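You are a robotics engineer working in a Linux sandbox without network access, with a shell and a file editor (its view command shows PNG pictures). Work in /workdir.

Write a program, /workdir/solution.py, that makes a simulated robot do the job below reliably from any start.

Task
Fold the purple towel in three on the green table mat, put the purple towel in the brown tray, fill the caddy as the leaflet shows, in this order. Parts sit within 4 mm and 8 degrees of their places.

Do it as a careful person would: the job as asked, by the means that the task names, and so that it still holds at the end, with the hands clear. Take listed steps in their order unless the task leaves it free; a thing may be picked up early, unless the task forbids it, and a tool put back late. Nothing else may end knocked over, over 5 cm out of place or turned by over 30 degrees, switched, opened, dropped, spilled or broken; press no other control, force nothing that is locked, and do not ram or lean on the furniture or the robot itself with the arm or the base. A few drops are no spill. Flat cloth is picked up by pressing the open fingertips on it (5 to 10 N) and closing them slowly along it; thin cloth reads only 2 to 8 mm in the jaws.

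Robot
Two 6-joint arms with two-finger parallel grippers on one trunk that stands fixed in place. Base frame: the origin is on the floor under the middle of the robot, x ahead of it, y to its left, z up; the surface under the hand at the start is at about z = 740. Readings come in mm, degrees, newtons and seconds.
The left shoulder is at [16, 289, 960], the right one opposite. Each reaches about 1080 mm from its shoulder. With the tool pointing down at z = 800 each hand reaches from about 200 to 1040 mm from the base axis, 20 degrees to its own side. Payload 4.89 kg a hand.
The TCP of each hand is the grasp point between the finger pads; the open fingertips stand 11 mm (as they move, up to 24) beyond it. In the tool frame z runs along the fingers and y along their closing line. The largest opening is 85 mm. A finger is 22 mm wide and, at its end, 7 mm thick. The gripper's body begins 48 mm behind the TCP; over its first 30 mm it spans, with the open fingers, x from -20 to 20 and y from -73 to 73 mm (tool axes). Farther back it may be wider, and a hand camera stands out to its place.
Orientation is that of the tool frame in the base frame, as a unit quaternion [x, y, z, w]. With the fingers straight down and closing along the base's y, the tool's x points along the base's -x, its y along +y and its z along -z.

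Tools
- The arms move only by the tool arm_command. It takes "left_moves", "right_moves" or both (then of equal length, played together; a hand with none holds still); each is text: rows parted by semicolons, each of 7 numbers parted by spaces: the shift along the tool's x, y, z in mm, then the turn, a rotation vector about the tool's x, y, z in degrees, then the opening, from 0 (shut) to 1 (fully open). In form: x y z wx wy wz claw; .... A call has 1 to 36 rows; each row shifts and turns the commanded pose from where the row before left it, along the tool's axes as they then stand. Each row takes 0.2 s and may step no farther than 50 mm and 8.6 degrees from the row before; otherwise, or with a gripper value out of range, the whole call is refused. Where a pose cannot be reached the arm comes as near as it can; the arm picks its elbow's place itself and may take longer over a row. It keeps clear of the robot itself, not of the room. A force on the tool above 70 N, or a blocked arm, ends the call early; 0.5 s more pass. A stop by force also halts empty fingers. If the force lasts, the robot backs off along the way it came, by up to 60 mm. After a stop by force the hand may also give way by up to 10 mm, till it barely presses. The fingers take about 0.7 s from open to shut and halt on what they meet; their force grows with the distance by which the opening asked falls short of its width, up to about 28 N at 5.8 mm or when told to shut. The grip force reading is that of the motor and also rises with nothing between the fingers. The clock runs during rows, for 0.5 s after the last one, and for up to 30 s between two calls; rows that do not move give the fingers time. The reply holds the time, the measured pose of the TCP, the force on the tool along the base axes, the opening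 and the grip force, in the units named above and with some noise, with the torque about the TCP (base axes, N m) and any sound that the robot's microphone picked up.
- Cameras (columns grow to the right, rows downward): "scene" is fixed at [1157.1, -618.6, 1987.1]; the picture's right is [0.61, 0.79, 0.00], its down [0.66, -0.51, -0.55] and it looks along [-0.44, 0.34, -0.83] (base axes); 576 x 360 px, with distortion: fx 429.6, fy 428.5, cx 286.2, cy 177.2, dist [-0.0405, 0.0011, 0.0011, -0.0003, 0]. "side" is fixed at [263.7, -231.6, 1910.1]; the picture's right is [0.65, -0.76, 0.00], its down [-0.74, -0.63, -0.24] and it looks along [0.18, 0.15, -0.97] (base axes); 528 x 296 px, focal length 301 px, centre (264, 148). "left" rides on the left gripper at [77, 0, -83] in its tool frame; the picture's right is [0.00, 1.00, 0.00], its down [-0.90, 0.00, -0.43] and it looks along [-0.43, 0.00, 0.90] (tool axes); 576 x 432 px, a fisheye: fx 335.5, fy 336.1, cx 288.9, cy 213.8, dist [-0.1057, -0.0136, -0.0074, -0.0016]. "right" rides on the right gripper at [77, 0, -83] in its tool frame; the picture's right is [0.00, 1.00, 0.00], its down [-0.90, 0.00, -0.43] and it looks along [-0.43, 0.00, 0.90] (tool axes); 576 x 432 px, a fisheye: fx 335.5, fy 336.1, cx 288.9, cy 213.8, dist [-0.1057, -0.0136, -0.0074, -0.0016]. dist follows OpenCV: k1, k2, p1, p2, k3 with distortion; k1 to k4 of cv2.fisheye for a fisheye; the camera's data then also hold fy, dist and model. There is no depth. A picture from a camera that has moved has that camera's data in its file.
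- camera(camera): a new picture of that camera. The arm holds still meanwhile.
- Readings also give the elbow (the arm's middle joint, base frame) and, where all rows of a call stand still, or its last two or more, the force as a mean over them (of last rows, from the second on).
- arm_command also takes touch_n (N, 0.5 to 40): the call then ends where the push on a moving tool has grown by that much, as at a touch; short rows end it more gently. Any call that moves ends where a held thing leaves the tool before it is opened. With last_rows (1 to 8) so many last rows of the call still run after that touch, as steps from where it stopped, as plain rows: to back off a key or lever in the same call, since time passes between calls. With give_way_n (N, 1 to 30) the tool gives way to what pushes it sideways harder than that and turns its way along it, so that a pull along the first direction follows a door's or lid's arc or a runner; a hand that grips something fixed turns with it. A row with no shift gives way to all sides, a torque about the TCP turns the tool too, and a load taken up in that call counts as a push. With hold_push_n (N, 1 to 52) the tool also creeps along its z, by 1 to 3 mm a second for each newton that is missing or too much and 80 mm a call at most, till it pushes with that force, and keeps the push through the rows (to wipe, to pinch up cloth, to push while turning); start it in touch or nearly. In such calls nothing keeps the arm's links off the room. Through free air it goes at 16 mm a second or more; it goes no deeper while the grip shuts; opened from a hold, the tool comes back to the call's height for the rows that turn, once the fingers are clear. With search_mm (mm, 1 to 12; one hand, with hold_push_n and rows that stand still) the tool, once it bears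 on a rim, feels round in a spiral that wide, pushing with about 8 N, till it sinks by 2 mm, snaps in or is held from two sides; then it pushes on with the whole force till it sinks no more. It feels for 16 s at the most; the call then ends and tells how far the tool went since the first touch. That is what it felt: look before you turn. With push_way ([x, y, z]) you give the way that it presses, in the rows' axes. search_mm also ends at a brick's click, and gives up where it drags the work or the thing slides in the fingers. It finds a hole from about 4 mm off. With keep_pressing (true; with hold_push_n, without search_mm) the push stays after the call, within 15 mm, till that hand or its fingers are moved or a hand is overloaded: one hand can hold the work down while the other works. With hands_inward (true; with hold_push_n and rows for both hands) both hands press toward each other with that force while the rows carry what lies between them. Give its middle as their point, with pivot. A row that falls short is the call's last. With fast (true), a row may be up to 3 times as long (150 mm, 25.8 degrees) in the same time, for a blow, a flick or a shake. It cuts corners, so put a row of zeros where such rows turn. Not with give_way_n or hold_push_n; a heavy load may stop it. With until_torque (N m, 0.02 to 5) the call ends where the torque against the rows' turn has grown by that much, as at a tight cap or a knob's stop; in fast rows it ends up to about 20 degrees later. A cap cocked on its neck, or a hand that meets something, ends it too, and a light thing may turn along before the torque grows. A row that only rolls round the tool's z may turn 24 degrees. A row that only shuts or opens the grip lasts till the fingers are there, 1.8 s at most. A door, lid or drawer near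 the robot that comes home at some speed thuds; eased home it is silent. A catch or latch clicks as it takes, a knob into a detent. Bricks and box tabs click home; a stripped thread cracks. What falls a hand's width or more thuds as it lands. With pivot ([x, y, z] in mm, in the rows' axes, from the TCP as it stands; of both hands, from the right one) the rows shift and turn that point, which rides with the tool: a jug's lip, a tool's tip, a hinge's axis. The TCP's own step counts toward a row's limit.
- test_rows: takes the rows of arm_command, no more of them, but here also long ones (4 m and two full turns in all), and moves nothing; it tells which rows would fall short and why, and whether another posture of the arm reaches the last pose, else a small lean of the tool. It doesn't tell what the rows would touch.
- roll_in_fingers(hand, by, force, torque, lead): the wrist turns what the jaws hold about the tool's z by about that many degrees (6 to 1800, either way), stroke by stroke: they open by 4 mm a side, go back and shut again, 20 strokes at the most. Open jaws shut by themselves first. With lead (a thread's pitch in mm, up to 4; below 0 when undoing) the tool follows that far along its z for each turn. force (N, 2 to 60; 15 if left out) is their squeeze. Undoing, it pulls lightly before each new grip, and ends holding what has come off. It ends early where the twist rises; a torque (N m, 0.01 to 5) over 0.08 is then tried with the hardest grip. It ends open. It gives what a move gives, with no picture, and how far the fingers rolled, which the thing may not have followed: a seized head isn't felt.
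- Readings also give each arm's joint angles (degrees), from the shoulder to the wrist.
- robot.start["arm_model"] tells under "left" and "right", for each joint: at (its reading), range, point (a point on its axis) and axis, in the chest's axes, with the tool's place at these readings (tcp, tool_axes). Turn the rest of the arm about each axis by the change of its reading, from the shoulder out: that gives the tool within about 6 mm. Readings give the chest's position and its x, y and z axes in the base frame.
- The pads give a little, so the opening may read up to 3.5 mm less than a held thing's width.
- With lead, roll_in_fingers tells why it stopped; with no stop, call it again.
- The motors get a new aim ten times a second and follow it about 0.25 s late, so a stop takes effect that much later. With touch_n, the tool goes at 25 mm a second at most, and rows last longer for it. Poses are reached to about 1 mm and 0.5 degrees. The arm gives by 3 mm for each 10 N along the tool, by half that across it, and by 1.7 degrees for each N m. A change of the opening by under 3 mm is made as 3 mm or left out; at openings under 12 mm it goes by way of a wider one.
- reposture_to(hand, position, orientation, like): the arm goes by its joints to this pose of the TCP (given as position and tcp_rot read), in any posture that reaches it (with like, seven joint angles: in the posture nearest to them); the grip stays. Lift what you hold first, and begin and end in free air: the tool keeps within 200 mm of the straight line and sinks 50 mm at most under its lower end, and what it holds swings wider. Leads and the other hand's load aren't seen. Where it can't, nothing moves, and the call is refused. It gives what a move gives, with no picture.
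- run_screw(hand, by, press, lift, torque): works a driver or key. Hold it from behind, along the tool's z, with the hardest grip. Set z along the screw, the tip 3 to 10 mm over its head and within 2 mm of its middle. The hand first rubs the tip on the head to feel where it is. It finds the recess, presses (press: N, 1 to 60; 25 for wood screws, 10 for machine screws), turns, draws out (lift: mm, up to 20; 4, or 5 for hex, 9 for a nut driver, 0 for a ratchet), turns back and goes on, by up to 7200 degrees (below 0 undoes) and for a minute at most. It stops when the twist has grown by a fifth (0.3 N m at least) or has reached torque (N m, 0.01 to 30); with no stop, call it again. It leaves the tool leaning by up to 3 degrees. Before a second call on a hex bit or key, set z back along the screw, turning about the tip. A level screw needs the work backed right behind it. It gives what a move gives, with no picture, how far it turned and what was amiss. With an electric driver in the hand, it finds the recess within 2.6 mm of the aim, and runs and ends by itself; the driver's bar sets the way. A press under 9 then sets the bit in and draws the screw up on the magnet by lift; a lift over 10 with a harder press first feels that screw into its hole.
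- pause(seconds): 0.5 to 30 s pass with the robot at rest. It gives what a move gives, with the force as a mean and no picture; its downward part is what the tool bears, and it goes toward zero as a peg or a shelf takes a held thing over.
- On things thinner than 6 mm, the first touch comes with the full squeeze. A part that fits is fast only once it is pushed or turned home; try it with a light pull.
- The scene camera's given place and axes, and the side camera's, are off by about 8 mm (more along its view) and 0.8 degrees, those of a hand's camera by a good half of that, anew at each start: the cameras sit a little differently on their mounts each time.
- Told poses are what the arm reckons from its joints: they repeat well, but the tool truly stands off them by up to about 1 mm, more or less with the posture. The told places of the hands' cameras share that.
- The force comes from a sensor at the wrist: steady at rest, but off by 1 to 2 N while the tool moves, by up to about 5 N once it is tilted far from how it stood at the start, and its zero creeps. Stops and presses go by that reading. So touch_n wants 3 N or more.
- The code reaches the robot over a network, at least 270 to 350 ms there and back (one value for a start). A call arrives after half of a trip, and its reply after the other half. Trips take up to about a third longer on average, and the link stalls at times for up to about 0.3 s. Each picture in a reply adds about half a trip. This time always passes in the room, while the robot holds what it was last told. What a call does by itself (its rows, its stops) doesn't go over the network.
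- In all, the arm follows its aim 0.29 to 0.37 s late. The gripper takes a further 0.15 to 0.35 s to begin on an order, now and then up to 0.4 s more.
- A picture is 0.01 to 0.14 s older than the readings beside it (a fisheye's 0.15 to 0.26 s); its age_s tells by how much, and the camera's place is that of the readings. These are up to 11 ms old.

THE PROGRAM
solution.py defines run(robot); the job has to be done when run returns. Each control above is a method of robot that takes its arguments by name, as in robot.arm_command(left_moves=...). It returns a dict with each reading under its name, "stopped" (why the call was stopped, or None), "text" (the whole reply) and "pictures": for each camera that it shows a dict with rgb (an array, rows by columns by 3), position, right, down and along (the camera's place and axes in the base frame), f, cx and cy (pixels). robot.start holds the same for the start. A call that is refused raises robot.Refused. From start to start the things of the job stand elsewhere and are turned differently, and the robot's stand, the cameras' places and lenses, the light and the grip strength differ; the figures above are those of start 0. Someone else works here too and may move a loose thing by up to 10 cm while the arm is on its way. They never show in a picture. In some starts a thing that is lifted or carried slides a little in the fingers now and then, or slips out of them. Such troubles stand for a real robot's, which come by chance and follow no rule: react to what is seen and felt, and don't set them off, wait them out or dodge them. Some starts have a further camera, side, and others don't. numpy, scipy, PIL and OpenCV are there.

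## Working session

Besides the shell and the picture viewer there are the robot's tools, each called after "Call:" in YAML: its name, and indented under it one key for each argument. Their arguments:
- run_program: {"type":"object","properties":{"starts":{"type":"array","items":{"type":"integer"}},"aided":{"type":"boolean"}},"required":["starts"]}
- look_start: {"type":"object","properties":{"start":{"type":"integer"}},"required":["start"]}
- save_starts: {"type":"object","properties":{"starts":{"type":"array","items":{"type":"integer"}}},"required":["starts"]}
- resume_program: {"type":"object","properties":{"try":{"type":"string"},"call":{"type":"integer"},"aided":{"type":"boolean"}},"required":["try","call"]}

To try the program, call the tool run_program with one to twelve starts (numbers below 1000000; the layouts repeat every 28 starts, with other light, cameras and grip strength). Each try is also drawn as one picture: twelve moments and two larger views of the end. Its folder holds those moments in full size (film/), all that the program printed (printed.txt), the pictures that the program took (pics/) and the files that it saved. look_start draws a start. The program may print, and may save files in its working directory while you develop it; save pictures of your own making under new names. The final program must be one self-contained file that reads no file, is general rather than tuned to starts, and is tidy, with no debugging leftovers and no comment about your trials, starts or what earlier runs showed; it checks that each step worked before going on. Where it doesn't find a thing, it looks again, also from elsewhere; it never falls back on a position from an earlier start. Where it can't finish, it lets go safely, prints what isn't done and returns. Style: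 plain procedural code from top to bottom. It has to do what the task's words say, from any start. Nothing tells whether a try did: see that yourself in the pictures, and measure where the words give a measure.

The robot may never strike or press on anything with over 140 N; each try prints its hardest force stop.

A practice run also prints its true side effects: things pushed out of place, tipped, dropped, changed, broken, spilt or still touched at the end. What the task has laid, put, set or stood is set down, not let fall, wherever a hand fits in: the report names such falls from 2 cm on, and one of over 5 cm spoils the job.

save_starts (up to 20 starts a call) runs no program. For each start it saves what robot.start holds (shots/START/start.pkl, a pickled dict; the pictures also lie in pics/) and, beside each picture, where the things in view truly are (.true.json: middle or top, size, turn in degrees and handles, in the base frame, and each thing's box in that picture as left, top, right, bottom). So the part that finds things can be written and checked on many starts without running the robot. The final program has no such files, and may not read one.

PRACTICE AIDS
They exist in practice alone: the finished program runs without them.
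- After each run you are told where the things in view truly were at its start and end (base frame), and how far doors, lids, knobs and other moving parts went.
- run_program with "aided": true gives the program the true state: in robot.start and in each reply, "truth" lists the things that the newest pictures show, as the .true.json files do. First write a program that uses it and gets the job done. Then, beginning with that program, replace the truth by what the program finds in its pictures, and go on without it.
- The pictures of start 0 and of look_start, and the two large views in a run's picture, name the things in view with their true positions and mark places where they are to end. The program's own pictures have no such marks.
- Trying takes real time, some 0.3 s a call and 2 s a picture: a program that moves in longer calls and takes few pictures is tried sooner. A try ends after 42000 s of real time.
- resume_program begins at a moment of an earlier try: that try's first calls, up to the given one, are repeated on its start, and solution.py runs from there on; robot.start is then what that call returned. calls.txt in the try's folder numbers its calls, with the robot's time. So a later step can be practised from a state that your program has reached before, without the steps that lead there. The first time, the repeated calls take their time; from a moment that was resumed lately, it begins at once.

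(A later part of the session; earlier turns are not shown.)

```bash
cd /workdir && sed -n '120,400p' runs/085_start4056/log.txt | cut -c1-210 | grep -v "^   view\|calibrate\|detect " | head -190
```

```text
   t=143.2 l [548.1 170.2 875. ] e [-0.5  0.1  0. ] F [-0.2  0.4  0.3] w 45.5   
CLEAR []
   t=147.4 l [ 440.4  462.1 1000.3] e [0.4 0.2 0.3] F [-0.1 -0.4 -0.1] w 85.1   
   t=150.8 r [ 609.3 -107.  1112.2] e [-0.1  0.6 -0.6] F [0.1 0.9 0.4] w 85.1   
TOWEL seen [ 554.4 -108.2] yaw -0.91 [309.5 454.3] fill 0.92
TOWEL true [[399, -333, 744], [697, -336, 743], [705, 106, 745], [407, 109, 743]] hull [[407, 109], [399, -333], [697, -336], [705, 106]] 745.0 1.0
STATE 3 454.32 239.16 251.81 235.36
PINCH 1 [-131.5  127.2] [197.2 169.3] 30
SLIDE -1 48 177.88 225.88
   t=157.8 l [ 417.7 -283.5  875.7] e [-2.6  0.5  0.7] F [-0.5  0.6  0.3] w 39.6 r [ 676.2 -287.8  875.3] e [-0.1  0.3  0.3] F [ 0.1  0.4 -0.1] w 39.6   
   t=160.1 l [ 417.8 -283.8  791.4] e [-2.5  0.2  0.4] F [ 0.1 -0.2  0.6] w 39.6 r [ 676.1 -288.6  790.8] e [-0.2 -0.5 -0.2] F [-0.2  0.1  0.2] w 39.6   
   t=162.0 l [ 418.  -283.9  771. ] e [-2.3  0.1  1. ] F [0.3 0.1 0.3] w 39.6 r [ 675.9 -288.2  769.8] e [-0.4 -0.1 -0.2] F [0.1 0.6 0.1] w 39.6 {'touch_n': 4}  
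   changed area 0.0
   t=166.4 l [ 417.3 -330.   766.5] e [-2.1  2.  -3.5] F [0.4 2.3 5.3] w 40.0 r [ 675.6 -335.4  766.4] e [ 0.2  0.7 -3.6] F [-0.5  2.3  4.6] w 40.0 {'hold_push_n': 5}  
   t=170.4 l [ 417.2 -331.3  873.8] e [-0.1 -0.4 -1.2] F [-0.4  0.5 -0.6] w 39.6 r [ 675.3 -336.   874.7] e [-0.3 -0.6 -0.3] F [-0.4  0.4 -0.4] w 39.6   
   t=176.4 l [438.5 461.4 998.6] e [-1.5 -0.5 -1.4] F [-0.3  0.3 -0.3] w 85.1   
   t=179.2 r [ 609.2 -107.6 1111.3] e [ 0.1  0.6 -1.5] F [0.3 0.2 0.4] w 85.1   
TOWEL seen [ 553. -151.] yaw 0.0 [312. 456.] fill 0.92
TOWEL true [[398, -381, 744], [696, -384, 743], [705, 59, 744], [406, 62, 743]] hull [[406, 62], [398, -381], [696, -384], [705, 59]] 745.0 1.0
PINCH 1 [-127.  129.] [194. 196.] 20
SLIDE -1 38 183.0 221.0
   t=186.6 l [ 419.2 -333.9  873.9] e [-0.8  0.1 -1.1] F [-0.2  0.1  0.3] w 40.0 r [ 673.4 -334.8  874.4] e [-0.6 -0.8 -0.6] F [ 0.   0.3 -0.2] w 39.6   
   t=188.7 l [ 419.2 -334.2  790.2] e [-0.8 -0.2 -0.8] F [0.  1.4 0.1] w 40.0 r [ 673.6 -335.   790.8] e [-0.4 -1.  -0.2] F [-0.2  0.3  0.4] w 39.6   
   t=190.6 l [ 419.5 -334.3  768.9] e [-0.5 -0.3 -1.1] F [ 0.1  0.5 -0.1] w 40.0 r [ 673.3 -335.1  769.2] e [-0.7 -1.1 -0.8] F [-0.6  0.  -0.1] w 39.6 {'touch_n': 4}  
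   changed area 0.0
   t=194.7 l [ 419.1 -371.7  766.3] e [-0.2  0.3 -3.7] F [-0.3  2.5  6.1] w 40.3 r [ 673.  -371.7  766.3] e [-0.3  0.3 -3.7] F [-0.5  2.9  6.1] w 40.0 {'hold_push_n': 5}  
   t=198.8 l [ 418.2 -371.7  874.5] e [-0.9 -0.  -0.5] F [ 0.2  0.  -0.2] w 40.0 r [ 672.8 -372.7  874.1] e [-0.2 -1.  -0.9] F [-0.4  0.1 -0.2] w 39.6   
   t=205.4 l [441.2 461.9 997. ] e [ 1.2  0.  -3. ] F [0.1 0.2 0.2] w 84.7   
   t=208.2 r [ 607.8 -152.1 1112. ] e [ 0.1 -1.1 -0.8] F [0.  0.6 0.7] w 85.1   
TOWEL seen [ 553.  -192.8] yaw -0.65 [308.5 451.6] fill 0.94
TOWEL true [[397, -413, 744], [695, -415, 743], [703, 22, 744], [405, 25, 743]] hull [[405, 25], [397, -413], [695, -415], [703, 22]] 748.0 1.0
PINCH 1 [-131.2  124.9] [198.4 201.3] 0
   t=212.8 l [423.3   6.9 873. ] e [-0.7 -0.1 -2. ] F [-0.3  0.7  0. ] w 40.0 r [679.8   6.2 874.3] e [-0.4 -0.8 -0.7] F [ 0.   0.1 -0.5] w 39.6   
   hem left 18.5 [1. 0.]
   hem right 17.0 [1. 0.]
   t=216.1 l [424.    8.2 789.3] e [-0.  -0.3 -1.7] F [0.1 0.2 0.3] w 40.0 r [679.3   6.2 790.1] e [-0.9 -0.8 -0.9] F [-0.3  0.1  0. ] w 39.6   
   t=218.0 l [424.4   7.9 768.1] e [ 0.4 -0.6 -1.9] F [0.  0.5 0.1] w 40.0 r [679.1   6.3 768.8] e [-1.1 -0.7 -1.2] F [-0.2  0.4 -0.1] w 39.6 {'touch_n': 4}  
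   changed area 0.0
   t=227.6 l [424.5   7.6 767.2] e [ 0.5 -0.9 -2.8] F [ 1.3 -0.3  7.3] w 6.3 r [679.8   5.5 767.6] e [-0.4 -1.5 -2.4] F [-0.3 -1.2  7.4] w 6.3 {'hold_push_n': 7.0}  
ARC 1 30 [-109.9 -110.6]
   t=232.9 l [ 421.1 -210.4  777.7] e [-0.4  0.8 -1.3] F [-1.1  1.1  1.1] w 5.5 r [ 677.3 -213.6  775.7] e [-0.4  0.4 -3.3] F [0.2 0.6 0.4] w 5.9   
   t=234.0 l [ 421.1 -210.2  777.6] e [-0.4  1.  -1.4] F [-0.7  0.8  0.5] w 5.5 r [ 677.2 -213.5  775.6] e [-0.5  0.5 -3.4] F [0.1 0.4 0.5] w 5.9   
   t=236.3 l [ 421.1 -210.2  777.6] e [-0.4  1.  -1.4] F [-1.9  1.   0.9] w 24.8 r [ 677.2 -213.4  775.7] e [-0.5  0.6 -3.3] F [0.6 0.3 0.1] w 24.8   
   t=238.6 l [ 420.5 -270.3  784.4] e [-0.3  0.8 -1.6] F [-0.2  0.9 -0.2] w 24.8 r [ 676.  -273.5  782.6] e [-1.   0.5 -3.4] F [-0.1  0.5 -0.1] w 24.8   
   t=241.1 l [ 420.5 -270.6  874. ] e [-0.3  0.5 -1. ] F [-0.1  0.3  0.1] w 24.8 r [ 676.4 -274.3  871.7] e [-0.6 -0.3 -3.3] F [-0.3  0.4 -0.4] w 24.8   
   t=246.7 l [ 441.1  461.7 1001.7] e [ 1.1 -0.2  1.7] F [ 0.2  0.5 -0.2] w 85.1   
   t=249.1 r [ 607.2 -195.  1109.7] e [-0.5 -2.2 -3.1] F [-0.1  0.5  0.3] w 85.1   
TOWEL seen [ 551.1 -249. ] yaw -0.64 [310.3 299.4] fill 0.95
TOWEL true [[397, -398, 744], [694, -402, 743], [697, -237, 750], [403, -232, 755]] hull [[412, -100], [397, -398], [694, -402], [704, -103]] 758.0 0.69
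SQUARE? 239.1 332.1 [310.3 299.4] 0.95
STATE 2 299.4 253.61 253.55 235.36
PINCH -1 [-131.8  122.3] [-131.5 -130.6] 0
   t=256.4 l [ 418.5 -379.1  873.6] e [ 0.7 -0.1 -1.4] F [-0.2  0.5 -0.3] w 40.3 r [ 672.  -381.7  870.8] e [-0.  -0.7 -4.2] F [-0.4  0.2 -0.1] w 40.7   
   hem left 19.0 [1. 0.]
   hem right 20.5 [1. 0.]
   t=259.7 l [ 418.4 -380.9  789.4] e [ 0.6  0.1 -1.6] F [-0.1  0.2 -0.1] w 40.3 r [ 671.4 -384.4  787. ] e [-0.6  0.1 -4. ] F [-0.5  0.   0. ] w 40.7   
   t=261.1 l [ 418.3 -381.   784.7] e [ 0.5  0.  14.7] F [ 0.2  0.2 -0.2] w 40.3 r [ 672.1 -384.3  783.3] e [ 0.1  0.2 13.3] F [-0.3  0.4 -0.2] w 40.7 {'touch_n': 4} stopped in row 3 (right hand): the force on 
   t=265.0 l [ 417.9 -380.7  875.3] e [-0.3  0.2  0.3] F [-0.1  0.5 -0.2] w 40.3 r [ 671.6 -384.9  874.6] e [-0.4 -0.7 -0.4] F [-0.2  0.  -0.5] w 40.7   
NO WAY {'right': (array([ 440. , -462.1, 1000. ]), array([ 0.,  0., -1.]), array([ 672. , -384.2,  875. ]))}
   t=271.5 l [ 439.9  461.4 1003.5] e [-0.1 -0.5  3.5] F [ 0.1  0.1 -0.2] w 84.7 r [ 440.4 -463.2  998.1] e [ 0.4 -1.1 -1.9] F [-0.2  0.3 -0.2] w 85.1   
   t=275.1 l [ 586.8  174.7 1044.5] e [-0.5 -1.2  1.7] F [-0.9  0.7  0.5] w 84.7   
   t=279.3 l [ 634.1  211.3 1034.2] e [-0.   0.2  2. ] F [0.  0.  0.6] w 84.7   
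   t=283.1 l [ 593.7  223.9 1048.5] e [ 0.5 -0.7  2.6] F [0.3 0.2 0. ] w 84.7   
   found caddy [676.3 139.1 758.5] tilt 1.96 yaw 94.57 ERR [ 0.3  0.1 -0.5] dtilt 1.96 dyaw -0.43
   t=286.7 l [674.9 146.3 918. ] e [0.4 0.2 1.9] F [-1.1  0.6  0. ] w 84.7   
   t=291.4 l [667.4 126.6 918.1] e [0.1 0.3 2. ] F [ 0.1  0.9 -0.4] w 84.7   
   caddy again 0.91 [-0.3  0.   0. ]
   found caddy [675.9 139.1 758.5] tilt 1.96 yaw 94.73 ERR [-0.1  0.1 -0.5] dtilt 1.96 dyaw -0.27
mount [5.96, 1.78, 0.58, -0.12, 0.52, 0.33]
   found caddy [675.9 139.2 759.7] tilt 0.79 yaw 94.59 ERR [-0.1  0.2  0.7] dtilt 0.79 dyaw -0.41
   found drainer [445.5 262.3 756.2] tilt 2.25 yaw 131.48 ERR [1.5 1.3 0.2] dtilt 2.25 dyaw -1.52
   found soap [548.2 171.2 755. ] tilt 0.39 yaw 60.06 ERR [-0.8  0.2 -2. ] dtilt 0.39 dyaw 0.06
   found green [561.3 251.  786. ] tilt 0.34 yaw -1.24 ERR [ 0.3 -0.   2. ] dtilt 0.34 dyaw 0
   found blue [525.9 336.8 777.7] tilt 0.69 yaw 165.32 ERR [ 0.9 -0.2  1.7] dtilt 0.69 dyaw 0
   found orange [470.5 158.8 784.2] tilt 0.41 yaw 30.03 ERR [0.5 0.8 0.2] dtilt 0.41 dyaw 0
   found board [587.7 211.1 744.1] tilt 0.04 yaw -179.75 ERR [0.7 0.1 0.1] dtilt 0.04 dyaw 0.25
   t=299.6 l [ 648.2  345.5 1045.6] e [ 0.5 -0.4  2.8] F [-0.7  0.6  0. ] w 84.7   
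   found box [676.9 400.9 775. ] tilt 0.01 yaw 174.93 ERR [-1.1 -1.1  0. ] dtilt 0.01 dyaw -0.07
   t=303.9 l [ 439.9  461.4 1003.3] e [-0.1 -0.5  3.3] F [-0.2  0.   0.1] w 84.7   
   t=306.5 r [ 604.2 -250.2 1112. ] e [-1.7 -1.2 -0.8] F [-0.2  0.4  0.4] w 85.1   
TOWEL seen [ 551. -249.] yaw 0.0 [312. 300.] fill 0.94
TOWEL true [[397, -398, 744], [694, -402, 743], [697, -237, 750], [403, -232, 755]] hull [[412, -100], [397, -398], [694, -402], [704, -103]] 758.0 0.69
PINCH -1 [-133.  121.] [-132. -132.] 0
   t=313.6 l [ 417.9 -381.1  875.4] e [-0.1 -0.1  0.4] F [-0.3  0.6  0. ] w 40.7 r [ 671.8 -382.1  874. ] e [-0.2 -1.1 -1. ] F [-0.5  0.8 -0.6] w 40.0   
   hem left 17.0 [1. 0.]
   hem right 20.5 [1. 0.]
   t=316.9 l [ 417.7 -381.1  791.7] e [-0.3 -0.1  0.7] F [-0.3 -0.1  0.3] w 40.7 r [ 671.6 -385.2  789.9] e [-0.4 -0.7 -1.1] F [-0.5  0.6  0. ] w 40.0   
   t=318.6 l [ 417.9 -380.8  781.7] e [-0.1  0.2 11.7] F [-0.4  0.3 -0.4] w 40.7 r [ 672.1 -384.8  781.7] e [ 0.1 -0.3 11.7] F [-0.3  0.2 -0.7] w 40.0 {'touch_n': 4} stopped in row 4 (right hand): the force on 
   t=322.6 l [ 417.5 -380.8  875. ] e [-0.3  0.   0. ] F [ 0.2  0.1 -0.5] w 40.7 r [ 671.1 -385.1  875.6] e [-0.9 -0.5  0.6] F [-0.1  0.1 -0.3] w 40.0   
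NO WAY {'right': (array([ 440. , -462.1, 1000. ]), array([ 0.,  0., -1.]), array([ 672. , -384.6,  875. ]))}
   t=329.2 l [439.4 463.  998.8] e [-0.6  1.1 -1.2] F [ 0.3 -0.5 -0.1] w 85.1 r [ 439.  -463.3  999.2] e [-1.  -1.2 -0.8] F [-0.1  0.3 -0.3] w 85.1   
   t=332.8 l [ 587.1  176.6 1041.7] e [-0.6  0.7 -1.1] F [-0.4  0.5 -0.1] w 85.1   
   t=336.9 l [ 634.   211.6 1030.9] e [-0.6  0.5 -1.3] F [ 0.4 -0.5  0.9] w 85.1   
   t=340.7 l [ 592.8  225.2 1044.8] e [-0.8  0.7 -1.1] F [ 0.4  0.1 -0.1] w 85.1   
   found caddy [675.9 138.8 758.7] tilt 1.73 yaw 94.54 ERR [-0.1 -0.2 -0.3] dtilt 1.73 dyaw -0.46
   t=344.2 l [674.2 146.  915. ] e [ 0.   0.2 -1.4] F [-0.3  0.5  0.1] w 85.1   
   t=349.0 l [666.4 126.8 915. ] e [-0.6  0.8 -1.4] F [-0.2  0.  -0.1] w 85.1   
   caddy again 0.87 [0.2 0.2 0. ]
   found caddy [676.1 139.  758.7] tilt 1.73 yaw 94.7 ERR [ 0.1 -0.  -0.3] dtilt 1.73 dyaw -0.3
mount [5.98, 1.7, 0.5, -0.1, 0.58, 0.28]
   found caddy [675.9 139.4 759.9] tilt 0.72 yaw 94.67 ERR [-0.1  0.4  0.9] dtilt 0.72 dyaw -0.33
   found drainer [445.4 261.8 756.9] tilt 1.47 yaw 131.73 ERR [1.4 0.8 0.9] dtilt 1.47 dyaw -1.27
   found soap [548.2 171.1 754.9] tilt 0.36 yaw 60.01 ERR [-0.8  0.1 -2.1] dtilt 0.36 dyaw 0.01
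   found green [561.3 250.9 786.3] tilt 0.36 yaw 90.55 ERR [ 0.3 -0.1  2.3] dtilt 0.36 dyaw 0
   found blue [525.8 336.5 778.6] tilt 0.63 yaw 165.31 ERR [ 0.8 -0.5  2.6] dtilt 0.63 dyaw 0
   found orange [470.7 158.8 785.1] tilt 0.45 yaw 29.16 ERR [0.7 0.8 1.1] dtilt 0.45 dyaw 0
   found board [587.7 211.1 744.1] tilt 0.03 yaw -179.72 ERR [0.7 0.1 0.1] dtilt 0.03 dyaw 0.28
   t=358.9 l [ 646.8  346.4 1041.7] e [-0.9  0.5 -1.1] F [-0.2  0.4 -0.2] w 85.1   
   found box [680.8 400.8 775. ] tilt 0.0 yaw 175.11 ERR [ 2.8 -1.2  0. ] dtilt 0.0 dyaw 0.11
   t=363.1 l [439.7 461.7 998.5] e [-0.3 -0.2 -1.5] F [ 0.1 -0.2  0. ] w 85.1   
   t=365.7 r [ 604.4 -250.7 1113.1] e [-1.3 -1.7  0.3] F [-0.2  0.2  0.4] w 85.1   
TOWEL seen [ 551. -249.] yaw 0.0 [312. 300.] fill 0.94
TOWEL true [[397, -398, 744], [694, -402, 743], [697, -237, 750], [403, -232, 755]] hull [[412, -100], [397, -398], [694, -402], [704, -103]] 758.0 0.69
PINCH -1 [-133.  121.] [-132. -132.] 0
   t=372.8 l [ 416.7 -381.2  874.7] e [-1.3 -0.2 -0.3] F [ 0.7  0.2 -0.2] w 40.3 r [ 671.3 -382.2  875.4] e [-0.7 -1.2  0.4] F [ 0.   0.4 -0.4] w 40.3   
   hem left 16.5 [1. 0.]
   hem right 20.0 [1. 0.]
   t=376.0 l [ 417.4 -381.   791. ] e [-0.6 -0.5  0. ] F [0.  0.2 0.1] w 40.3 r [ 671.3 -385.2  791. ] e [-0.7 -1.2  0. ] F [-0.3  0.4  0. ] w 40.3   
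   t=377.8 l [ 417.5 -380.7  780.1] e [-0.5 -0.2 10.1] F [ 0.   0.5 -0.5] w 40.3 r [ 672.1 -385.1  781.2] e [ 0.1 -1.1 11.2] F [-0.2  0.5 -0.6] w 40.3 {'touch_n': 4} stopped in row 5 (right hand): the force on 
   changed area 0.0
   t=385.6 l [ 417.9 -380.4  767.6] e [  0.5   0.3 -12.6] F [1.1 0.6 6.6] w 4.4 r [ 671.9 -384.8  767.6] e [ -0.2   0.1 -13.7] F [1.5 1.  6.4] w 4.4 {'hold_push_n': 7.0}  
ARC -1 -30 [127.8 128.5]
   t=390.9 l [ 416.9 -125.6  777.6] e [-1.1 -0.6 -1.4] F [ 0.2  0.  -0.9] w 4.1 r [ 670.5 -126.8  776.4] e [-1.5  0.2 -2.6] F [-1.3  0.4 -0.4] w 4.1   
   t=392.1 l [ 416.8 -125.3  777.8] e [-1.2 -0.3 -1.2] F [ 0.3  0.1 -0.6] w 4.1 r [ 670.3 -126.9  775.3] e [-1.7  0.1 -3.7] F [-0.8  0.5 -0.4] w 4.1   
   t=399.2 l [ 416.8 -125.3  778. ] e [-1.2 -0.3 -1. ] F [ 0.2  0.1 -1. ] w 25.2 r [ 670.3 -126.9  775.7] e [-1.7  0.1 -3.3] F [-1.1  0.2 -0.4] w 24.4   
   t=401.3 l [416.6 -65.3 784.5] e [-1.4 -0.3 -1.5] F [-0.2 -0.1 -0.6] w 25.2 r [671.  -67.2 782.8] e [-1.  -0.2 -3.2] F [-0.4  0.4 -0.1] w 24.8   
   t=403.9 l [416.7 -65.3 873.3] e [-1.3 -0.3 -1.7] F [-0.2  0.5 -0.2] w 25.2 r [670.8 -67.1 871.2] e [-1.2 -0.1 -3.8] F [-0.4  0.1 -0.6] w 24.4   
   t=408.1 l [437.4 460.9 999.8] e [-2.6 -1.  -0.2] F [0.  0.2 0.2] w 85.1   
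   t=410.6 r [ 605.9 -248.1 1111.1] e [ 0.2  0.9 -1.7] F [-0.1  0.9  0. ] w 85.1   
TOWEL seen [ 547. -177.] yaw 0.0 [316. 152.] fill 0.96
TOWEL true [[398, -102, 752], [690, -105, 751], [695, -237, 765], [405, -230, 763]] hull [[398, -102], [405, -250], [701, -248], [690, -105]] 772.0 0.35
SQUARE? 117.05 190.05 [316. 152.] 0.96
```

```bash
cd /workdir && cat src/p0_head.py src/p1_motion.py
```

```text
"""Fold the towel in three, lay it in the tray, then fill the soap caddy.

Lengths are in mm and angles in degrees. A pose is a pair (position, rotation matrix) in the base frame.
"""
import itertools

import cv2
import numpy as np
from scipy.optimize import least_squares
from scipy.spatial import ConvexHull, cKDTree
from scipy.spatial.transform import Rotation

HANDS = ("left", "right")
UP = np.array([0.0, 0.0, 1.0])
TABLE = 740.0
TABLE_END = 600.0  # to the right of the mat's middle; a shelf stands beyond it
CLEAR = TABLE + 135.0  # at this TCP height the empty fingers pass over every part

PARTS = ("drainer", "soap", "green", "blue", "orange")
TITLES = {colour: colour + " bottle" for colour in PARTS[2:]}

state = {}


def require(condition, trouble):
    if not condition:
        raise RuntimeError(trouble)


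# ---------------------------------------------------------------- geometry

def unit(v):
    return v / np.linalg.norm(v, axis=-1, keepdims=True).clip(1e-9)


def turn(vector):
    return Rotation.from_rotvec(vector, degrees=True).as_matrix()


def turn_vector(R):
    return Rotation.from_matrix(R).as_rotvec(degrees=True)


def heading(v):
    return np.degrees(np.arctan2(v[1], v[0]))


def angle_between(a, b):
    return np.degrees(np.arccos(np.clip(a @ b, -1, 1)))


def swing(a, b):
    """The shortest turn that takes direction a to direction b, as a rotation vector."""
    return unit(np.cross(a, b)) * angle_between(a, b)


def at_height(p, z):
    return np.array([p[0], p[1], z])


def down(yaw=0.0, tilt=0.0):
    """Fingers down; a positive tilt swings them away from the camera's side."""
    return turn(yaw * UP) @ turn([0, -tilt, 0]) @ np.diag([-1.0, 1.0, -1.0])


def grid(xs, ys, zs):
    return np.array(list(itertools.product(xs, ys, zs)), float)


def circle(radius, z=0.0, count=36):
    a = np.arange(count) * 2 * np.pi / count
    return np.c_[radius * np.cos(a), radius * np.sin(a), np.full(count, z)]


def placed(pose, points):
    return pose[0] + points @ pose[1].T


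def compose(outer, inner):
    return placed(outer, inner[0]), outer[1] @ inner[1]


def inverse(pose):
    return -pose[0] @ pose[1], pose[1].T


def posture(pose):
    return "upright" if pose[1][2, 2] > 0.7 else "upturned" if pose[1][2, 2] < -0.7 else "tipped"


# ---------------------------------------------------------------- the arms' shape and reach

UPPER_ARM, FOREARM, WRIST_ASIDE, WRIST, TOOL = 425.0, 392.0, 134.0, 100.0, 242.0
LINK_RADII = np.array([60, 60, 50, 55, 40, 40, 40, 40, 22, 20, 14.0])


def other(hand):
    return HANDS[hand == "left"]


def tip_reach(opening):
    """How far the fingertips stand beyond the TCP."""
    return np.sqrt(57.15 ** 2 - (opening / 2 - 5.5) ** 2) - 33.15


def gripper_boxes(opening):
    """Boxes (low corner, high corner) round the fingers, knuckles, body and camera, in the tool frame."""
    tip, w = tip_reach(opening), opening / 2
    finger = [((-11, w, tip - 16), (11, w + 8, tip)), ((-11, w, tip - 42), (11, w + 14, tip - 16)),
              ((-19, w, tip - 80), (19, w + 31, tip - 42))]
    mirrored = [((a[0], -b[1], a[2]), (b[0], -a[1], b[2])) for a, b in finger]
    body = [((-20, -45, -80), (20, 45, -48)), ((-20, -70, -115), (20, 70, -66)),
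            ((-40, -42, -200), (40, 42, -78)), ((40, -20, -125), (100, 20, -76))]
    return np.array(finger + mirrored + body)


def arm_links(hand, p, R):
    """End points of the arm's links at a tool pose, from the base out; None where it is out of reach."""
    base, side = state["base"][hand], 1 if hand == "right" else -1
    x, y, z = R.T
    joint = p - TOOL * z
    away = np.hypot(*(joint - base)[:2])
    if away < 190:
        return None
    bearing = np.radians(heading(joint - base)) - side * np.arcsin(WRIST_ASIDE / away)
    out = np.array([np.cos(bearing), np.sin(bearing), 0])
    aside = side * np.array([-out[1], out[0], 0])
    axis = side * unit(np.cross(z, aside))
    wrist = joint - WRIST * axis - WRIST_ASIDE * aside
    span = np.linalg.norm(wrist - base)
    if not 125 < span < UPPER_ARM + FOREARM - 10 or abs(z @ aside) > 0.93 or angle_between(axis, -x) > 166:
        return None
    rise = np.arctan2((wrist - base)[2], (wrist - base) @ out)
    rise += np.arccos((UPPER_ARM ** 2 + span ** 2 - FOREARM ** 2) / (2 * UPPER_ARM * span))
    elbow = base + UPPER_ARM * (out * np.cos(rise) + UP * np.sin(rise))
    return np.array([(base - 200 * UP, base + 20 * UP), (base + 38 * aside, base + 145 * aside),
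                     (base + 138 * aside, elbow + 138 * aside), (elbow + 27 * aside, elbow + 147 * aside),
                     (elbow + 7 * aside, wrist + 7 * aside), (wrist - 13 * aside, wrist + 127 * aside),
                     (joint - 110 * axis, joint + 10 * axis), (joint - 20 * z, p - 110 * z),
                     (p - 63 * z - 50 * y, p - 63 * z + 50 * y), (p - 110 * z + 40 * x, p - 88 * z + 80 * x),
                     (p - 45 * y, p + 45 * y)])


def link_gaps(first, second):
    """The gap between every link of one arm and every link of another."""
    along = np.linspace(0, 1, 15)[:, None, None]
    offset = (first[:, 0] + along * (first[:, 1] - first[:, 0]))[:, :, None] - second[:, 0]
    way = second[:, 1] - second[:, 0]
    share = ((offset * way).sum(-1) / (way * way).sum(-1)).clip(0, 1)
    return np.linalg.norm(offset - share[..., None] * way, axis=-1).min(0) - LINK_RADII[:, None] - LINK_RADII


def arm_room(poses):
    """Spare room of the arms at these poses, to themselves, each other and the furniture; below 0 is too tight."""
    arms = [arm_links(hand, *pose[:2]) for hand, pose in poses.items()]
    if any(links is None for links in arms):
        return -1000.0
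    room = [link_gaps(*arms).min() - 28] if len(arms) == 2 else []
    for links in arms:
        gaps = link_gaps(links, links)
        room += [gaps[5:, :2].min() - 38, gaps[6:, 2].min() - 38, gaps[8:, 4].min() - 30,
                 links[5:7, :, 2].min() - TABLE - 135, links[6:, :, 0].min() - 175,
                 (links[2:, :, 1].min(1) - LINK_RADII[2:]).min() - state["table end"]]
    return min(room)


def within_reach(hand, p, R):
    """The pose with the tool's top leant toward the arm's base, as far as it takes to get there."""
    axis = unit(np.cross(UP, state["base"][hand] - p))
    leant = ((p, turn(angle * axis) @ R) for angle in range(0, 45, 3))
    return next((pose for pose in leant if arm_links(hand, *pose) is not None), (p, R))


# ---------------------------------------------------------------- moving

def measured(hand):
    reply = state["reply"]
    return np.array(reply[hand + "_position"], float), Rotation.from_quat(reply[hand + "_tcp_rot"]).as_matrix()


def width(hand):
    return state["reply"][hand + "_width"]


def aim(hand):
    return state["aim"][hand]


def to(p=None, R=None, opening=None, rows=1):
    """A waypoint; what is left out stays as it is."""
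    return p, R, opening, rows


def settle(hands=HANDS):
    """Let the arms come to rest and take up the commanded poses from the readings."""
    state["reply"] = state["robot"].pause(seconds=0.5)
    for hand in hands:
        p, R = measured(hand)
        push = -R[:, 2] @ np.array(state["reply"][hand + "_wrist_force"])
        state["aim"][hand] = (p + 0.3 * push * R[:, 2] * (push > 2), R, aim(hand)[2])


def interpolate(ways, step):
    """Cut the hands' waypoints into rows that are played together."""
    paths = {hand: [aim(hand)] for hand in ways}
    for leg in zip(*ways.values()):
        count, changes = 1, {}
        for hand, (p, R, opening, rows) in zip(ways, leg):
            p0, R0, opening0 = paths[hand][-1]
            changes[hand] = (np.zeros(3) if p is None else p - p0,
                             np.zeros(3) if R is None else turn_vector(R0.T @ R),
                             0 if opening is None else opening - opening0)
            sizes = np.linalg.norm(changes[hand][0]) / step, np.linalg.norm(changes[hand][1]) / 8.4
            count = max(count, rows, int(np.ceil(max(sizes))))
        for hand, (shift, twist, spread) in changes.items():
            p0, R0, opening0 = paths[hand][-1]
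            paths[hand] += [(p0 + s * shift, R0 @ turn(s * twist), opening0 + s * spread)
                            for s in np.arange(1, count + 1) / count]
    return paths


def row_text(path):
    rows = [(*R0.T @ (p - p0), *turn_vector(R0.T @ R), np.clip(opening / 85, 0, 1))
            for (p0, R0, _), (p, R, opening) in zip(path, path[1:])]
    return ";".join(" ".join(f"{value:.4f}" for value in row) for row in rows)


def move(ways, step=48.0, **options):
    """Take the hands through their waypoints. Returns why they stopped early, or None."""
    paths = interpolate(ways, step)
    for first in range(0, len(next(iter(paths.values()))) - 1, 36):
        pieces = {hand: path[first:first + 37] for hand, path in paths.items()}
        reply = state["robot"].arm_command(**{h + "_moves": row_text(piece) for h, piece in pieces.items()}, **options)
        state["reply"] = reply
        state["aim"].update({hand: piece[-1] for hand, piece in pieces.items()})
        why = "the arm was blocked or fell short" if "out of reach" in reply["text"] else reply["stopped"]
        log_move(pieces, options, why)  #DEV
        astray = any(np.linalg.norm(measured(hand)[0] - aim(hand)[0]) > 7 for hand in ways)
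        if why or astray or "hold_push_n" in options:
            settle(ways)
        if why:
            return why
    return None


def route(hand, goal, floor, bulge):
    """Poses from the hand's place to a goal: up, round the arm's base the way the wrist allows, and down."""
    base, ends = state["base"][hand], []
    for p, R in (aim(hand)[:2], goal[:2]):
        lean, bearing = swing(-UP, R[:, 2]), heading(p - base)
        wrist = heading(p - TOOL * R[:, 2] - base) + (15 if hand == "left" else -15)
        yaw = (heading(turn(-lean) @ -R[:, 0]) - wrist + 180) % 360 - 180 + wrist
        ends.append(np.r_[np.hypot(*(p - base)[:2]), bearing, max(p[2], floor), yaw, lean])
    poses = []
    for s in np.linspace(0, 1, 25):
        away, bearing, z, yaw, *lean = ends[0] + s * (ends[1] - ends[0])
        hump = np.sin(np.pi * s)
        p = base + turn(bearing * UP)[:, 0] * (away + bulge * hump)
        poses.append((at_height(p, z), turn(np.array(lean) * (1 - hump * min(1, abs(bulge) / 120))) @ down(yaw)))
    return poses


def thin_out(routes):
    """As few waypoints along the routes as keep each step within one row."""
    count = 1
    for poses in routes.values():
        pairs = list(zip(poses, poses[1:]))
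        far = max(np.linalg.norm(b[0] - a[0]) for a, b in pairs) / 47
        wide = max(np.linalg.norm(turn_vector(a[1].T @ b[1])) for a, b in pairs) / 8.2
        count = max(count, int(np.ceil(max(far, wide) * len(pairs))))
    ways = {hand: [] for hand in routes}
    for hand, poses in routes.items():
        for place in np.arange(count + 1) / count * (len(poses) - 1):
            i = min(int(place), len(poses) - 2)
            (p0, R0), (p1, R1), s = poses[i], poses[i + 1], place - i
            ways[hand].append((p0 + s * (p1 - p0), R0 @ turn(s * turn_vector(R0.T @ R1))))
    return ways


def plan_travel(goals, floor):
    """The most direct routes on which the arms have room all the way, or None."""
    choices = [[route(hand, goal, floor, bulge) for bulge in (0, 50, -50, 110, -110, -180)]
               for hand, goal in goals.items()]
    for routes in itertools.product(*choices):
        steps = [{**state["aim"], **dict(zip(goals, poses))} for poses in zip(*routes)]
        first, last = min(0, arm_room(steps[0])), max(-15, min(0, arm_room(steps[-1])))
        if all(arm_room(poses) >= min(last, first * (i < 12)) - 3 for i, poses in enumerate(steps)):
            return dict(zip(goals, routes))
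    return None


def travel(goals, floor=CLEAR):
    """Bring hands through free air to their goals (pose and opening). Returns why not, or None."""
    planned = plan_travel(goals, floor)
    if planned is None:
        log("NO WAY", {h: (g[0], g[1][:, 2], aim(h)[0]) for h, g in goals.items()})  #DEV
        return "no clear way"
    rises = any(aim(hand)[0][2] < floor - 1 for hand in goals)
    ways = {hand: [to(*poses[0])] * rises + [to(p, R, goals[hand][2]) for p, R in poses[1:]]
            + [to(*goals[hand][:3])] for hand, poses in thin_out(planned).items()}
    return move(ways)


def rest_pose(hand):
    """A pose beside the work, out of the other arm's way."""
    base = state["base"][hand]
    return np.array([base[0] + 380, max(base[1] * 1.1, state["table end"] + 205), TABLE + 260]), down(), 85.0


def rest_both():
    """Bring both hands to their rest poses, together or in turn. True if they got there."""
    goals = {hand: rest_pose(hand) for hand in HANDS}
    if travel(goals):
        for hand in HANDS + HANDS[:1]:
            travel({hand: goals[hand]})
    return all(np.linalg.norm(aim(hand)[0] - goals[hand][0]) < 20 for hand in HANDS)


def make_way(hand):
    """Send the other hand aside, so that this one has the table to itself."""
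    goal = rest_pose(other(hand))
    if np.linalg.norm(aim(other(hand))[0] - goal[0]) > 20 and travel({other(hand): goal}):
        require(rest_both(), "the arms are in each other's way")
```

```bash
cd /workdir && cat src/p4_models.py src/p5_look.py
```

```text
# ---------------------------------------------------------------- what the things look like
# A model has its origin under its middle. Its pieces are convex outlines, each with the layer that is higher
# inside than outside. A pattern is a resting pose with probes: a layer, the contrast expected between two
# sets of points, and those sets. A thing that looks different when tipped or upturned has other pieces for that.

LEVEL_POSE = (np.zeros(3), np.eye(3))


def rounded(length, breadth, radius, z):
    arc = circle(radius, z, 16) @ turn(11.25 * UP)
    return arc + np.sign(arc) * (length / 2 - radius, breadth / 2 - radius, 0)


def faces(length, breadth, *heights):
    return grid(*(np.linspace(-size / 2, size / 2, int(size / 6) + 2) for size in (length, breadth)), heights)


def side_probes(layer, contrast, length, breadth, z, inset, outset):
    shares, offsets, probes = np.linspace(-0.38, 0.38, 7), (-inset, outset), []
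    for sign in (1, -1):
        probes += [(layer, contrast, *(grid([sign * (length / 2 + d)], shares * breadth, [z]) for d in offsets)),
                   (layer, contrast, *(grid(shares * length, [sign * (breadth / 2 + d)], [z]) for d in offsets))]
    return probes


def make_model(body, pieces, patterns, yaws, proof, round_body=False):
    solid = ConvexHull(np.vstack([piece[0] for piece in pieces])).equations if round_body else np.eye(1, 4, 3)
    return {"body": body, "pieces": pieces, "patterns": patterns, "yaws": yaws, "solid": solid, "proof": proof}


def bottle_model(colour):
    def tube(*rims):
        return np.vstack([circle(*rim) for rim in rims])

    pieces = [(tube((11.6, 0), (13, 1), (13, 25.5)), TINTS[colour], 0.16),
              (tube((13, 44), (13, 54), (9, 59.5)), TINTS[colour], 0.16), (tube((9, 59.5), (9, 71.5)), "level", 0)]
    standing = [(colour, 0.5, circle(10, z, 8), circle(22, z, 8)) for z in (14, 54)]
    standing.append((colour, 0.4, circle(12, 54, 8), circle(3, 71, 4)))
    lying = [(colour, 0.6, grid(band, [-6, 6], [15]), grid(beside, aside, [15])) for band, beside, aside in
             (([-30, -18], [-30, -18], [-19, 19]), ([16], [16], [-19, 19]), ([-18, 16], [0], [-6, 6]),
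              ([16], [32], [0]), ([-30], [-44], [0]))]
    body = tube(*[(13, z, 12) for z in range(0, 57, 7)], (9, 64, 12), (9, 72, 12))
    return make_model(body, pieces, [(LEVEL_POSE, standing), ((np.array([-36, 0, 13.0]), turn([0, 90, 0])), lying)],
                      range(0, 360, 15), 0.55, round_body=True)


def caddy_model():
    rings = [(RINGS[colour], TINTS[colour]) for colour in RINGS]
    pieces = [(circle(19) + ring, tint, 0.12) for ring, tint in rings]
    pieces.append((grid([-43, 43], [-53, 3], [13]), "level", 0))
    probes = [(tint, 0.16, ring + 17 * arc, ring + np.vstack([11 * arc, 22.5 * arc]))
              for ring, tint in rings for arc in np.split(circle(1, 0, 12), 3)]
    body = np.vstack([faces(140, 116, 13), faces(140, 48, 22) + (0, 34, 0)])
    shell = np.vstack([grid([-70, 70], [-58, 58], [0, 13]), grid([-70, 70], [10, 58], [22])])
    return dict(make_model(body, pieces, [(LEVEL_POSE, probes)], range(0, 360, 4), 0.5), shell=[(shell, "level", 0)])


def drainer_model():
    gaps = np.arange(-2, 3) * 14.4

    def slots(reach, z):
        return [(grid([x - 2.2, x + 2.2], [-reach, reach], [z]), "level", -0.25) for x in gaps]

    def stripes(ys, z):
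        return [("level", 0.45, grid([x + side * 7.2], ys, [z]), grid([x], ys, [z])) for x in gaps for side in (1, -1)]

    rails = [("level", 0.45, grid(gaps, [side * 21], [16]), grid(gaps, [side * 11], [8])) for side in (1, -1)]
    patterns = [(LEVEL_POSE, stripes([-21, -8, 8, 21], 16)),
                ((16 * UP, turn([180, 0, 0])), stripes([-10, 0, 10], 8) + 2 * rails)]
    model = make_model(faces(82, 52, 0, 16), slots(26, 16) + [(grid([-41, 41], [-26, 26], [16]), "level", 0)],
                       patterns, range(0, 180, 6), 0.6)
    model["upturned"] = slots(16, 8) + [(grid([-41, 41], [side * 16, side * 26], [0]), "level", 0) for side in (1, -1)]
    model["tipped"] = [(grid([-41, 41], [-26, 26], [0, 16]), "level", 0)]
    return model


def soap_model():
    shell = np.vstack([rounded(56 - 2 * inset, 36 - 2 * inset, 5 - inset, z)
                       for inset, rise in ((4.5, 0), (1.5, 1.5), (0, 5)) for z in (rise, 19 - rise)])
    patterns = [(LEVEL_POSE, side_probes("pink", 0.6, 56, 36, 13, 4, 6)),
                ((np.array([0, 9.5, 18]), turn([90, 0, 0])), side_probes("pink", 0.6, 56, 19, 20, 4, 10))]
    return make_model(faces(56, 36, 0, 19), [(shell, "pink", 0.3)], patterns, range(0, 180, 10), 0.55)


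def holder_model(colour, length, breadth, height, margin=0):
    shell = np.vstack([rounded(length, breadth, 16, height), rounded(length - 8, breadth - 8, 16, 0)])
    probes = side_probes(colour, 0.6, length, breadth, height / 2, 8, height / 2)
    return make_model(faces(length + margin, breadth + margin, height), [(shell, colour, 0.3)], [(LEVEL_POSE, probes)],
                      range(0, 180, 3), 0.4)


def board_model():
    probes = side_probes("yellowish", -0.16, 299, 169, 8, 6, 4)
    return make_model(faces(310, 180, 8), [(rounded(299, 169, 1, 8), "yellowish", -0.1)], [(LEVEL_POSE, probes)],
                      range(0, 180, 2), 0.4)


RECESS, SOCKET_DEPTH = np.array([0.0, -25.0, 8.5]), 13.0
RINGS = {"blue": np.array([45.0, 34, 22]), "green": np.array([0.0, 34, 22]), "orange": np.array([-45.0, 34, 22])}
TINTS = {"blue": "bluish", "green": "greenish", "orange": "yellowish"}
MODELS = {"caddy": caddy_model(), "drainer": drainer_model(), "soap": soap_model(), "board": board_model(),
          **{colour: bottle_model(colour) for colour in RINGS},
          "tray": holder_model("brown", 375, 235, 28), "box": holder_model("sage", 194, 134, 70, 6)}


# ---------------------------------------------------------------- finding things in pictures

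def match(views, probes, yaws, centre, reach):
    """The few places and yaws within reach of a centre where the probes fit the views best."""
    cell = 2.0
    radius = max(np.linalg.norm(points[:, :2], axis=1).max() for probe in probes for points in probe[2:])
    margin = int(radius / cell) + 2
    xs, ys = (np.arange(-int(r / cell) - margin, int(r / cell) + margin + 1) * cell for r in reach)
    plane = centre + np.dstack([*np.meshgrid(xs, ys, indexing="ij"), np.zeros((len(xs), len(ys)))])
    nx, ny = len(xs) - 2 * margin, len(ys) - 2 * margin
    scores = np.zeros((len(yaws), nx, ny), np.float32)
    for view in views:
        wanted = {(probe[0], points[0, 2]) for probe in probes for points in probe[2:]}
        maps = {(layer, z): sample(view, layer, plane + z * UP) for layer, z in wanted}
        for score, yaw in zip(scores, yaws):
            R, product = turn(yaw * UP), 1
            for layer, contrast, *sets in probes:
                high, low = (sum(maps[layer, points[0, 2]][i:i + nx, j:j + ny]
                                 for i, j, _ in (points @ R.T / cell + margin).round().astype(int)) / len(points)
                             for points in sets)
                product = product * cv2.patchNaNs((high - low) / contrast, 0.16).clip(0.08, 1.3)
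            fitness = product ** (1 / len(probes))
            score += 0.3 * fitness + 0.7 * cv2.dilate(fitness, np.ones((3, 3)))
    best, places = scores.max(0), []
    for _ in range(4):
        i, j = np.unravel_index(best.argmax(), best.shape)
        if best[i, j] > max(0.2 * len(views), 0.6 * scores.max()):
            pose = plane[i + margin, j + margin], turn(yaws[scores[:, i, j].argmax()] * UP)
            places.append((pose, best[i, j] / scores.max()))
        best[max(i - 4, 0):i + 5, max(j - 4, 0):j + 5] = 0
    return places


def shows_pink(views, pose):
    """Whether a soap at this pose shows its own colour in some view, and not just glare."""
    patches = (view["pink"][silhouette(view, placed(pose, MODELS["soap"]["body"]))] for view in views)
    return any((patch > 0.7).sum() > 0.1 * len(patch) for patch in patches)


def detect(views, name, centre, reach, guess=None):
    """The pose of a thing that lies within reach of a centre, or None. Where it is guessed, less proof will do."""
    model, loose = MODELS[name], name in PARTS + ("caddy",)
    tilt = 1 if name == "soap" else 6  # the soap's rounded outline tells little of its tilt
    freedom = np.diag([6, 6, 5, tilt, tilt, 8] if loose else [9, 9, 0.1, 0.1, 0.1, 3])
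    starts = [(compose(place, rest), score) for rest, probes in model["patterns"]
              for place, score in match(views, probes, model["yaws"], at_height(centre, TABLE + 6 * loose), reach)]
    best, most = None, 0
    state["last"] = []  #DEV
    for start, score in starts + [(guess, 0.95)] * bool(guess):
        pose, share = fit(views, model, start, freedom, (14, 7, 4, 2, 1.2)[loose:])
        state["last"].append((pose, share, score))  #DEV
        guessed = bool(guess) and np.linalg.norm(pose[0] - guess[0]) < 10
        proven = share > model["proof"] - 0.1 * (guessed and (score == 1 or name == "drainer"))
        if proven and share + 0.3 * score > most and (name != "soap" or guessed or shows_pink(views, pose)):
            sunk = max(0, TABLE - placed(pose, model["body"])[:, 2].min())
            best, most = (pose[0] + sunk * UP, pose[1]), share + 0.3 * score
    log("   detect", name, [(round(float(f[1]), 2), round(float(f[2]), 2)) for f in state["last"]]); log_found(name, best)  #DEV
    return best


def calibrate(hand, picture):
    """Correct the told place of a hand's camera by where it sees its own open fingertips."""
    view, (p, R), half = make_view(picture, hand, blank=False), measured(hand), width(hand) / 2
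    profile = [(11, -2), (11, 9.4), (10, 10.4), (-10, 10.4), (-11, 9.4), (-11, -15)]
    pads = [np.array([(x, side * y, z) for x, z in profile for y in (half, half + 6.5)]) for side in (1, -1)]
    model = {"pieces": [(pad, "level", -0.4) for pad in pads], "solid": np.array([[-0.5, 0, 0.86, 6.6]])}
    points, outward = map(np.vstack, zip(*(outline(view, (p, R), pad, model["solid"]) for pad in pads)))
    axes = camera_pose(view)[1]
    shifts = grid(range(-12, 13), range(-12, 13), range(-20, 21, 2)) @ axes.T
    pixels = project(view, placed((p, R), points) + shifts[:, None])
    contrast = read(view["level"], pixels + 3 * outward) - read(view["level"], pixels - 3 * outward)
    shift = shifts[contrast.clip(-0.5, 0.8).mean(1).argmax()]
    (seen, _), share = fit([view], model, (p + shift, R), np.eye(6, 3) * 3, (1.5, 0.8, 0.5))
    if share > state["mount proof"][hand]:
        state["mount proof"][hand] = share
        state["mount"][hand] = state["mount"][hand] + np.r_[(p - seen) @ axes, 0, 0, 0]
    log("calibrate", hand, share, state["mount"][hand])  #DEV
# ---------------------------------------------------------------- looking

def burnt_out(shot):
    return (shot["rgb"][..., 1] > 248).mean()


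def picture(hand):
    """A view from a hand's camera. The exposure wavers, so an overexposed picture is taken again."""
    shots = []
    while len(shots) < 6 and all(burnt_out(shot) > 0.1 for shot in shots):
        shots.append(state["robot"].camera(camera=hand)["pictures"][hand])
    shot = min(shots, key=burnt_out)
    if width(hand) > 84 and state["mount proof"][hand] < 0.79:
        calibrate(hand, shot)
    log_view({"pictures": {hand: shot}}, None, [round(float(burnt_out(s)), 2) for s in shots])  #DEV
    return make_view(shot, hand)


def look(hand, target, distance, yaw, tilt):
    """Picture a target from about this distance, yaw and tilt. Returns a list of that view, or an empty one."""
    changes = sorted(itertools.product(range(-90, 91, 15), range(-40, 41, 10)), key=lambda c: abs(c[0]) + 2 * abs(c[1]))
    for yaw_change, tilt_change in changes:
        R = down(yaw + yaw_change, tilt + tilt_change)
        sight = R @ unit(np.array([-0.22, 0, 1]))
        p = target - distance * sight - R @ (77, 0, -83)
        goal = {hand: (p + sight * max(0, CLEAR - p[2]) / sight[2], R, 85.0)}
        if -46 < tilt + tilt_change < 36 and arm_room({**state["aim"], **goal}) > 5 and plan_travel(goal, CLEAR):
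            travel(goal)
            return [picture(hand)]
    return []


def middle(name):
    return placed(state["things"][name], MODELS[name]["body"].mean(0))


def note(name, pose):
    """Remember where a thing was found, if it was."""
    if pose:
        state["things"][name] = pose
    return bool(pose)


def track(views, name, reach=130):
    """Find a thing again, about where it was last seen."""
    return bool(views) and note(name, detect(views, name, middle(name), (reach, reach), state["things"][name]))


def overview(centre):
    make_way("left")
    return [view for shift, yaw, tilt in (((0, 20, 0), -90, -12), ((-50, 0, 0), 0, -20), ((0, -20, 0), 80, -8))
            for view in look("left", centre + shift, 400, yaw, tilt)]


def search(name, centre):
    """Look for a thing about a place, then farther and farther from it, with either hand."""
    for shift in ((0, 0, 0), (-60, -250, 0), (-60, 200, 0), (0, -500, 0), (0, 450, 0)):
        target = at_height(centre, TABLE) + shift
        hand = min(HANDS, key=lambda h: abs(target[1] + 100 - state["base"][h][1]))
        make_way(hand)
        views = []
        for yaw in (-70, 70, 0):
            views += look(hand, target, 400, yaw, -28)
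            if len(views) > (name in PARTS) and note(name, detect(views, name, target, (300, 260))):
                return
    require(False, f"the {TITLES.get(name, name)} was not found")


def caddy_views():
    make_way("left")
    yaws = sorted((-80, 40), key=lambda yaw: abs(yaw - heading(-aim("left")[1][:, 0])))
    return [view for yaw in yaws for view in look("left", middle("caddy"), 240, yaw, 5)]


def without_parts(view):
    """A view with the parts blanked out."""
    hidden = np.any([silhouette(view, placed(pose, MODELS[name]["body"]))
                     for name, pose in state["things"].items() if name in PARTS], axis=0)
    return dict(view, rgb=np.where(hidden[..., None], np.float32(np.nan), view["rgb"]))


def caddy_stayed(views, proof=0.55):
    """Whether the caddy still stands about where it stood; if so, its place is brought up to date."""
    views, model, (p, R) = [without_parts(view) for view in views], MODELS["caddy"], state["things"]["caddy"]
    whole, freedom = dict(model, pieces=model["pieces"] + model["shell"]), np.diag([2, 2, 0.01, 0.01, 0.01, 1])
    fits = [fit(views, whole, (place, R), freedom, (2.5, 1.5, 1)) for place in (p, *(p + circle(4, 0, 6)))]
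    found, share = max(fits, key=lambda result: result[1] + 0.12 * (result is fits[0]))
    log("   caddy again", share, found[0] - state["things"]["caddy"][0]); log_found("caddy", found)  #DEV
    return share > proof and note("caddy", found)


def see_caddy():
    """Look at the caddy from two sides, wherever it stands by now. Returns the views."""
    views = caddy_views()
    if views and caddy_stayed(views):
        return views
    if not track(views, "caddy"):
        search("caddy", middle("caddy"))
    views = caddy_views()
    track(views, "caddy", 20)
    return views


def survey(centre):
    """Find the caddy, true up the left camera on its rings, and find the parts and what stands near them."""
    views = overview(centre)
    if not any(note("caddy", detect([view], "caddy", centre, (300, 260))) for view in views):
        search("caddy", centre)
    close = see_caddy()
    state["mount proof"]["left"] = 1.0
    note("caddy", fit(close + views, MODELS["caddy"], state["things"]["caddy"], np.eye(6) * 8, tune_mount=True)[0])
    log("mount", state["mount"]["left"].round(2).tolist()); log_found("caddy", state["things"]["caddy"])  #DEV
    for name in PARTS + ("board",):
        note(name, detect(views, name, centre, (300, 260)))
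    if "board" not in state["things"]:
        search("board", centre)
    beyond = at_height(middle("board"), TABLE) + (60, 190, 0)
    for yaw in (-90, -30, 30):
        views = look("left", beyond, 400, yaw, -12)
        if note("box", views and detect(views, "box", beyond, (220, 90))):
            break
    for name in PARTS:
        if name not in state["things"]:
            note(name, views and detect(views, name, beyond, (300, 160)))
```

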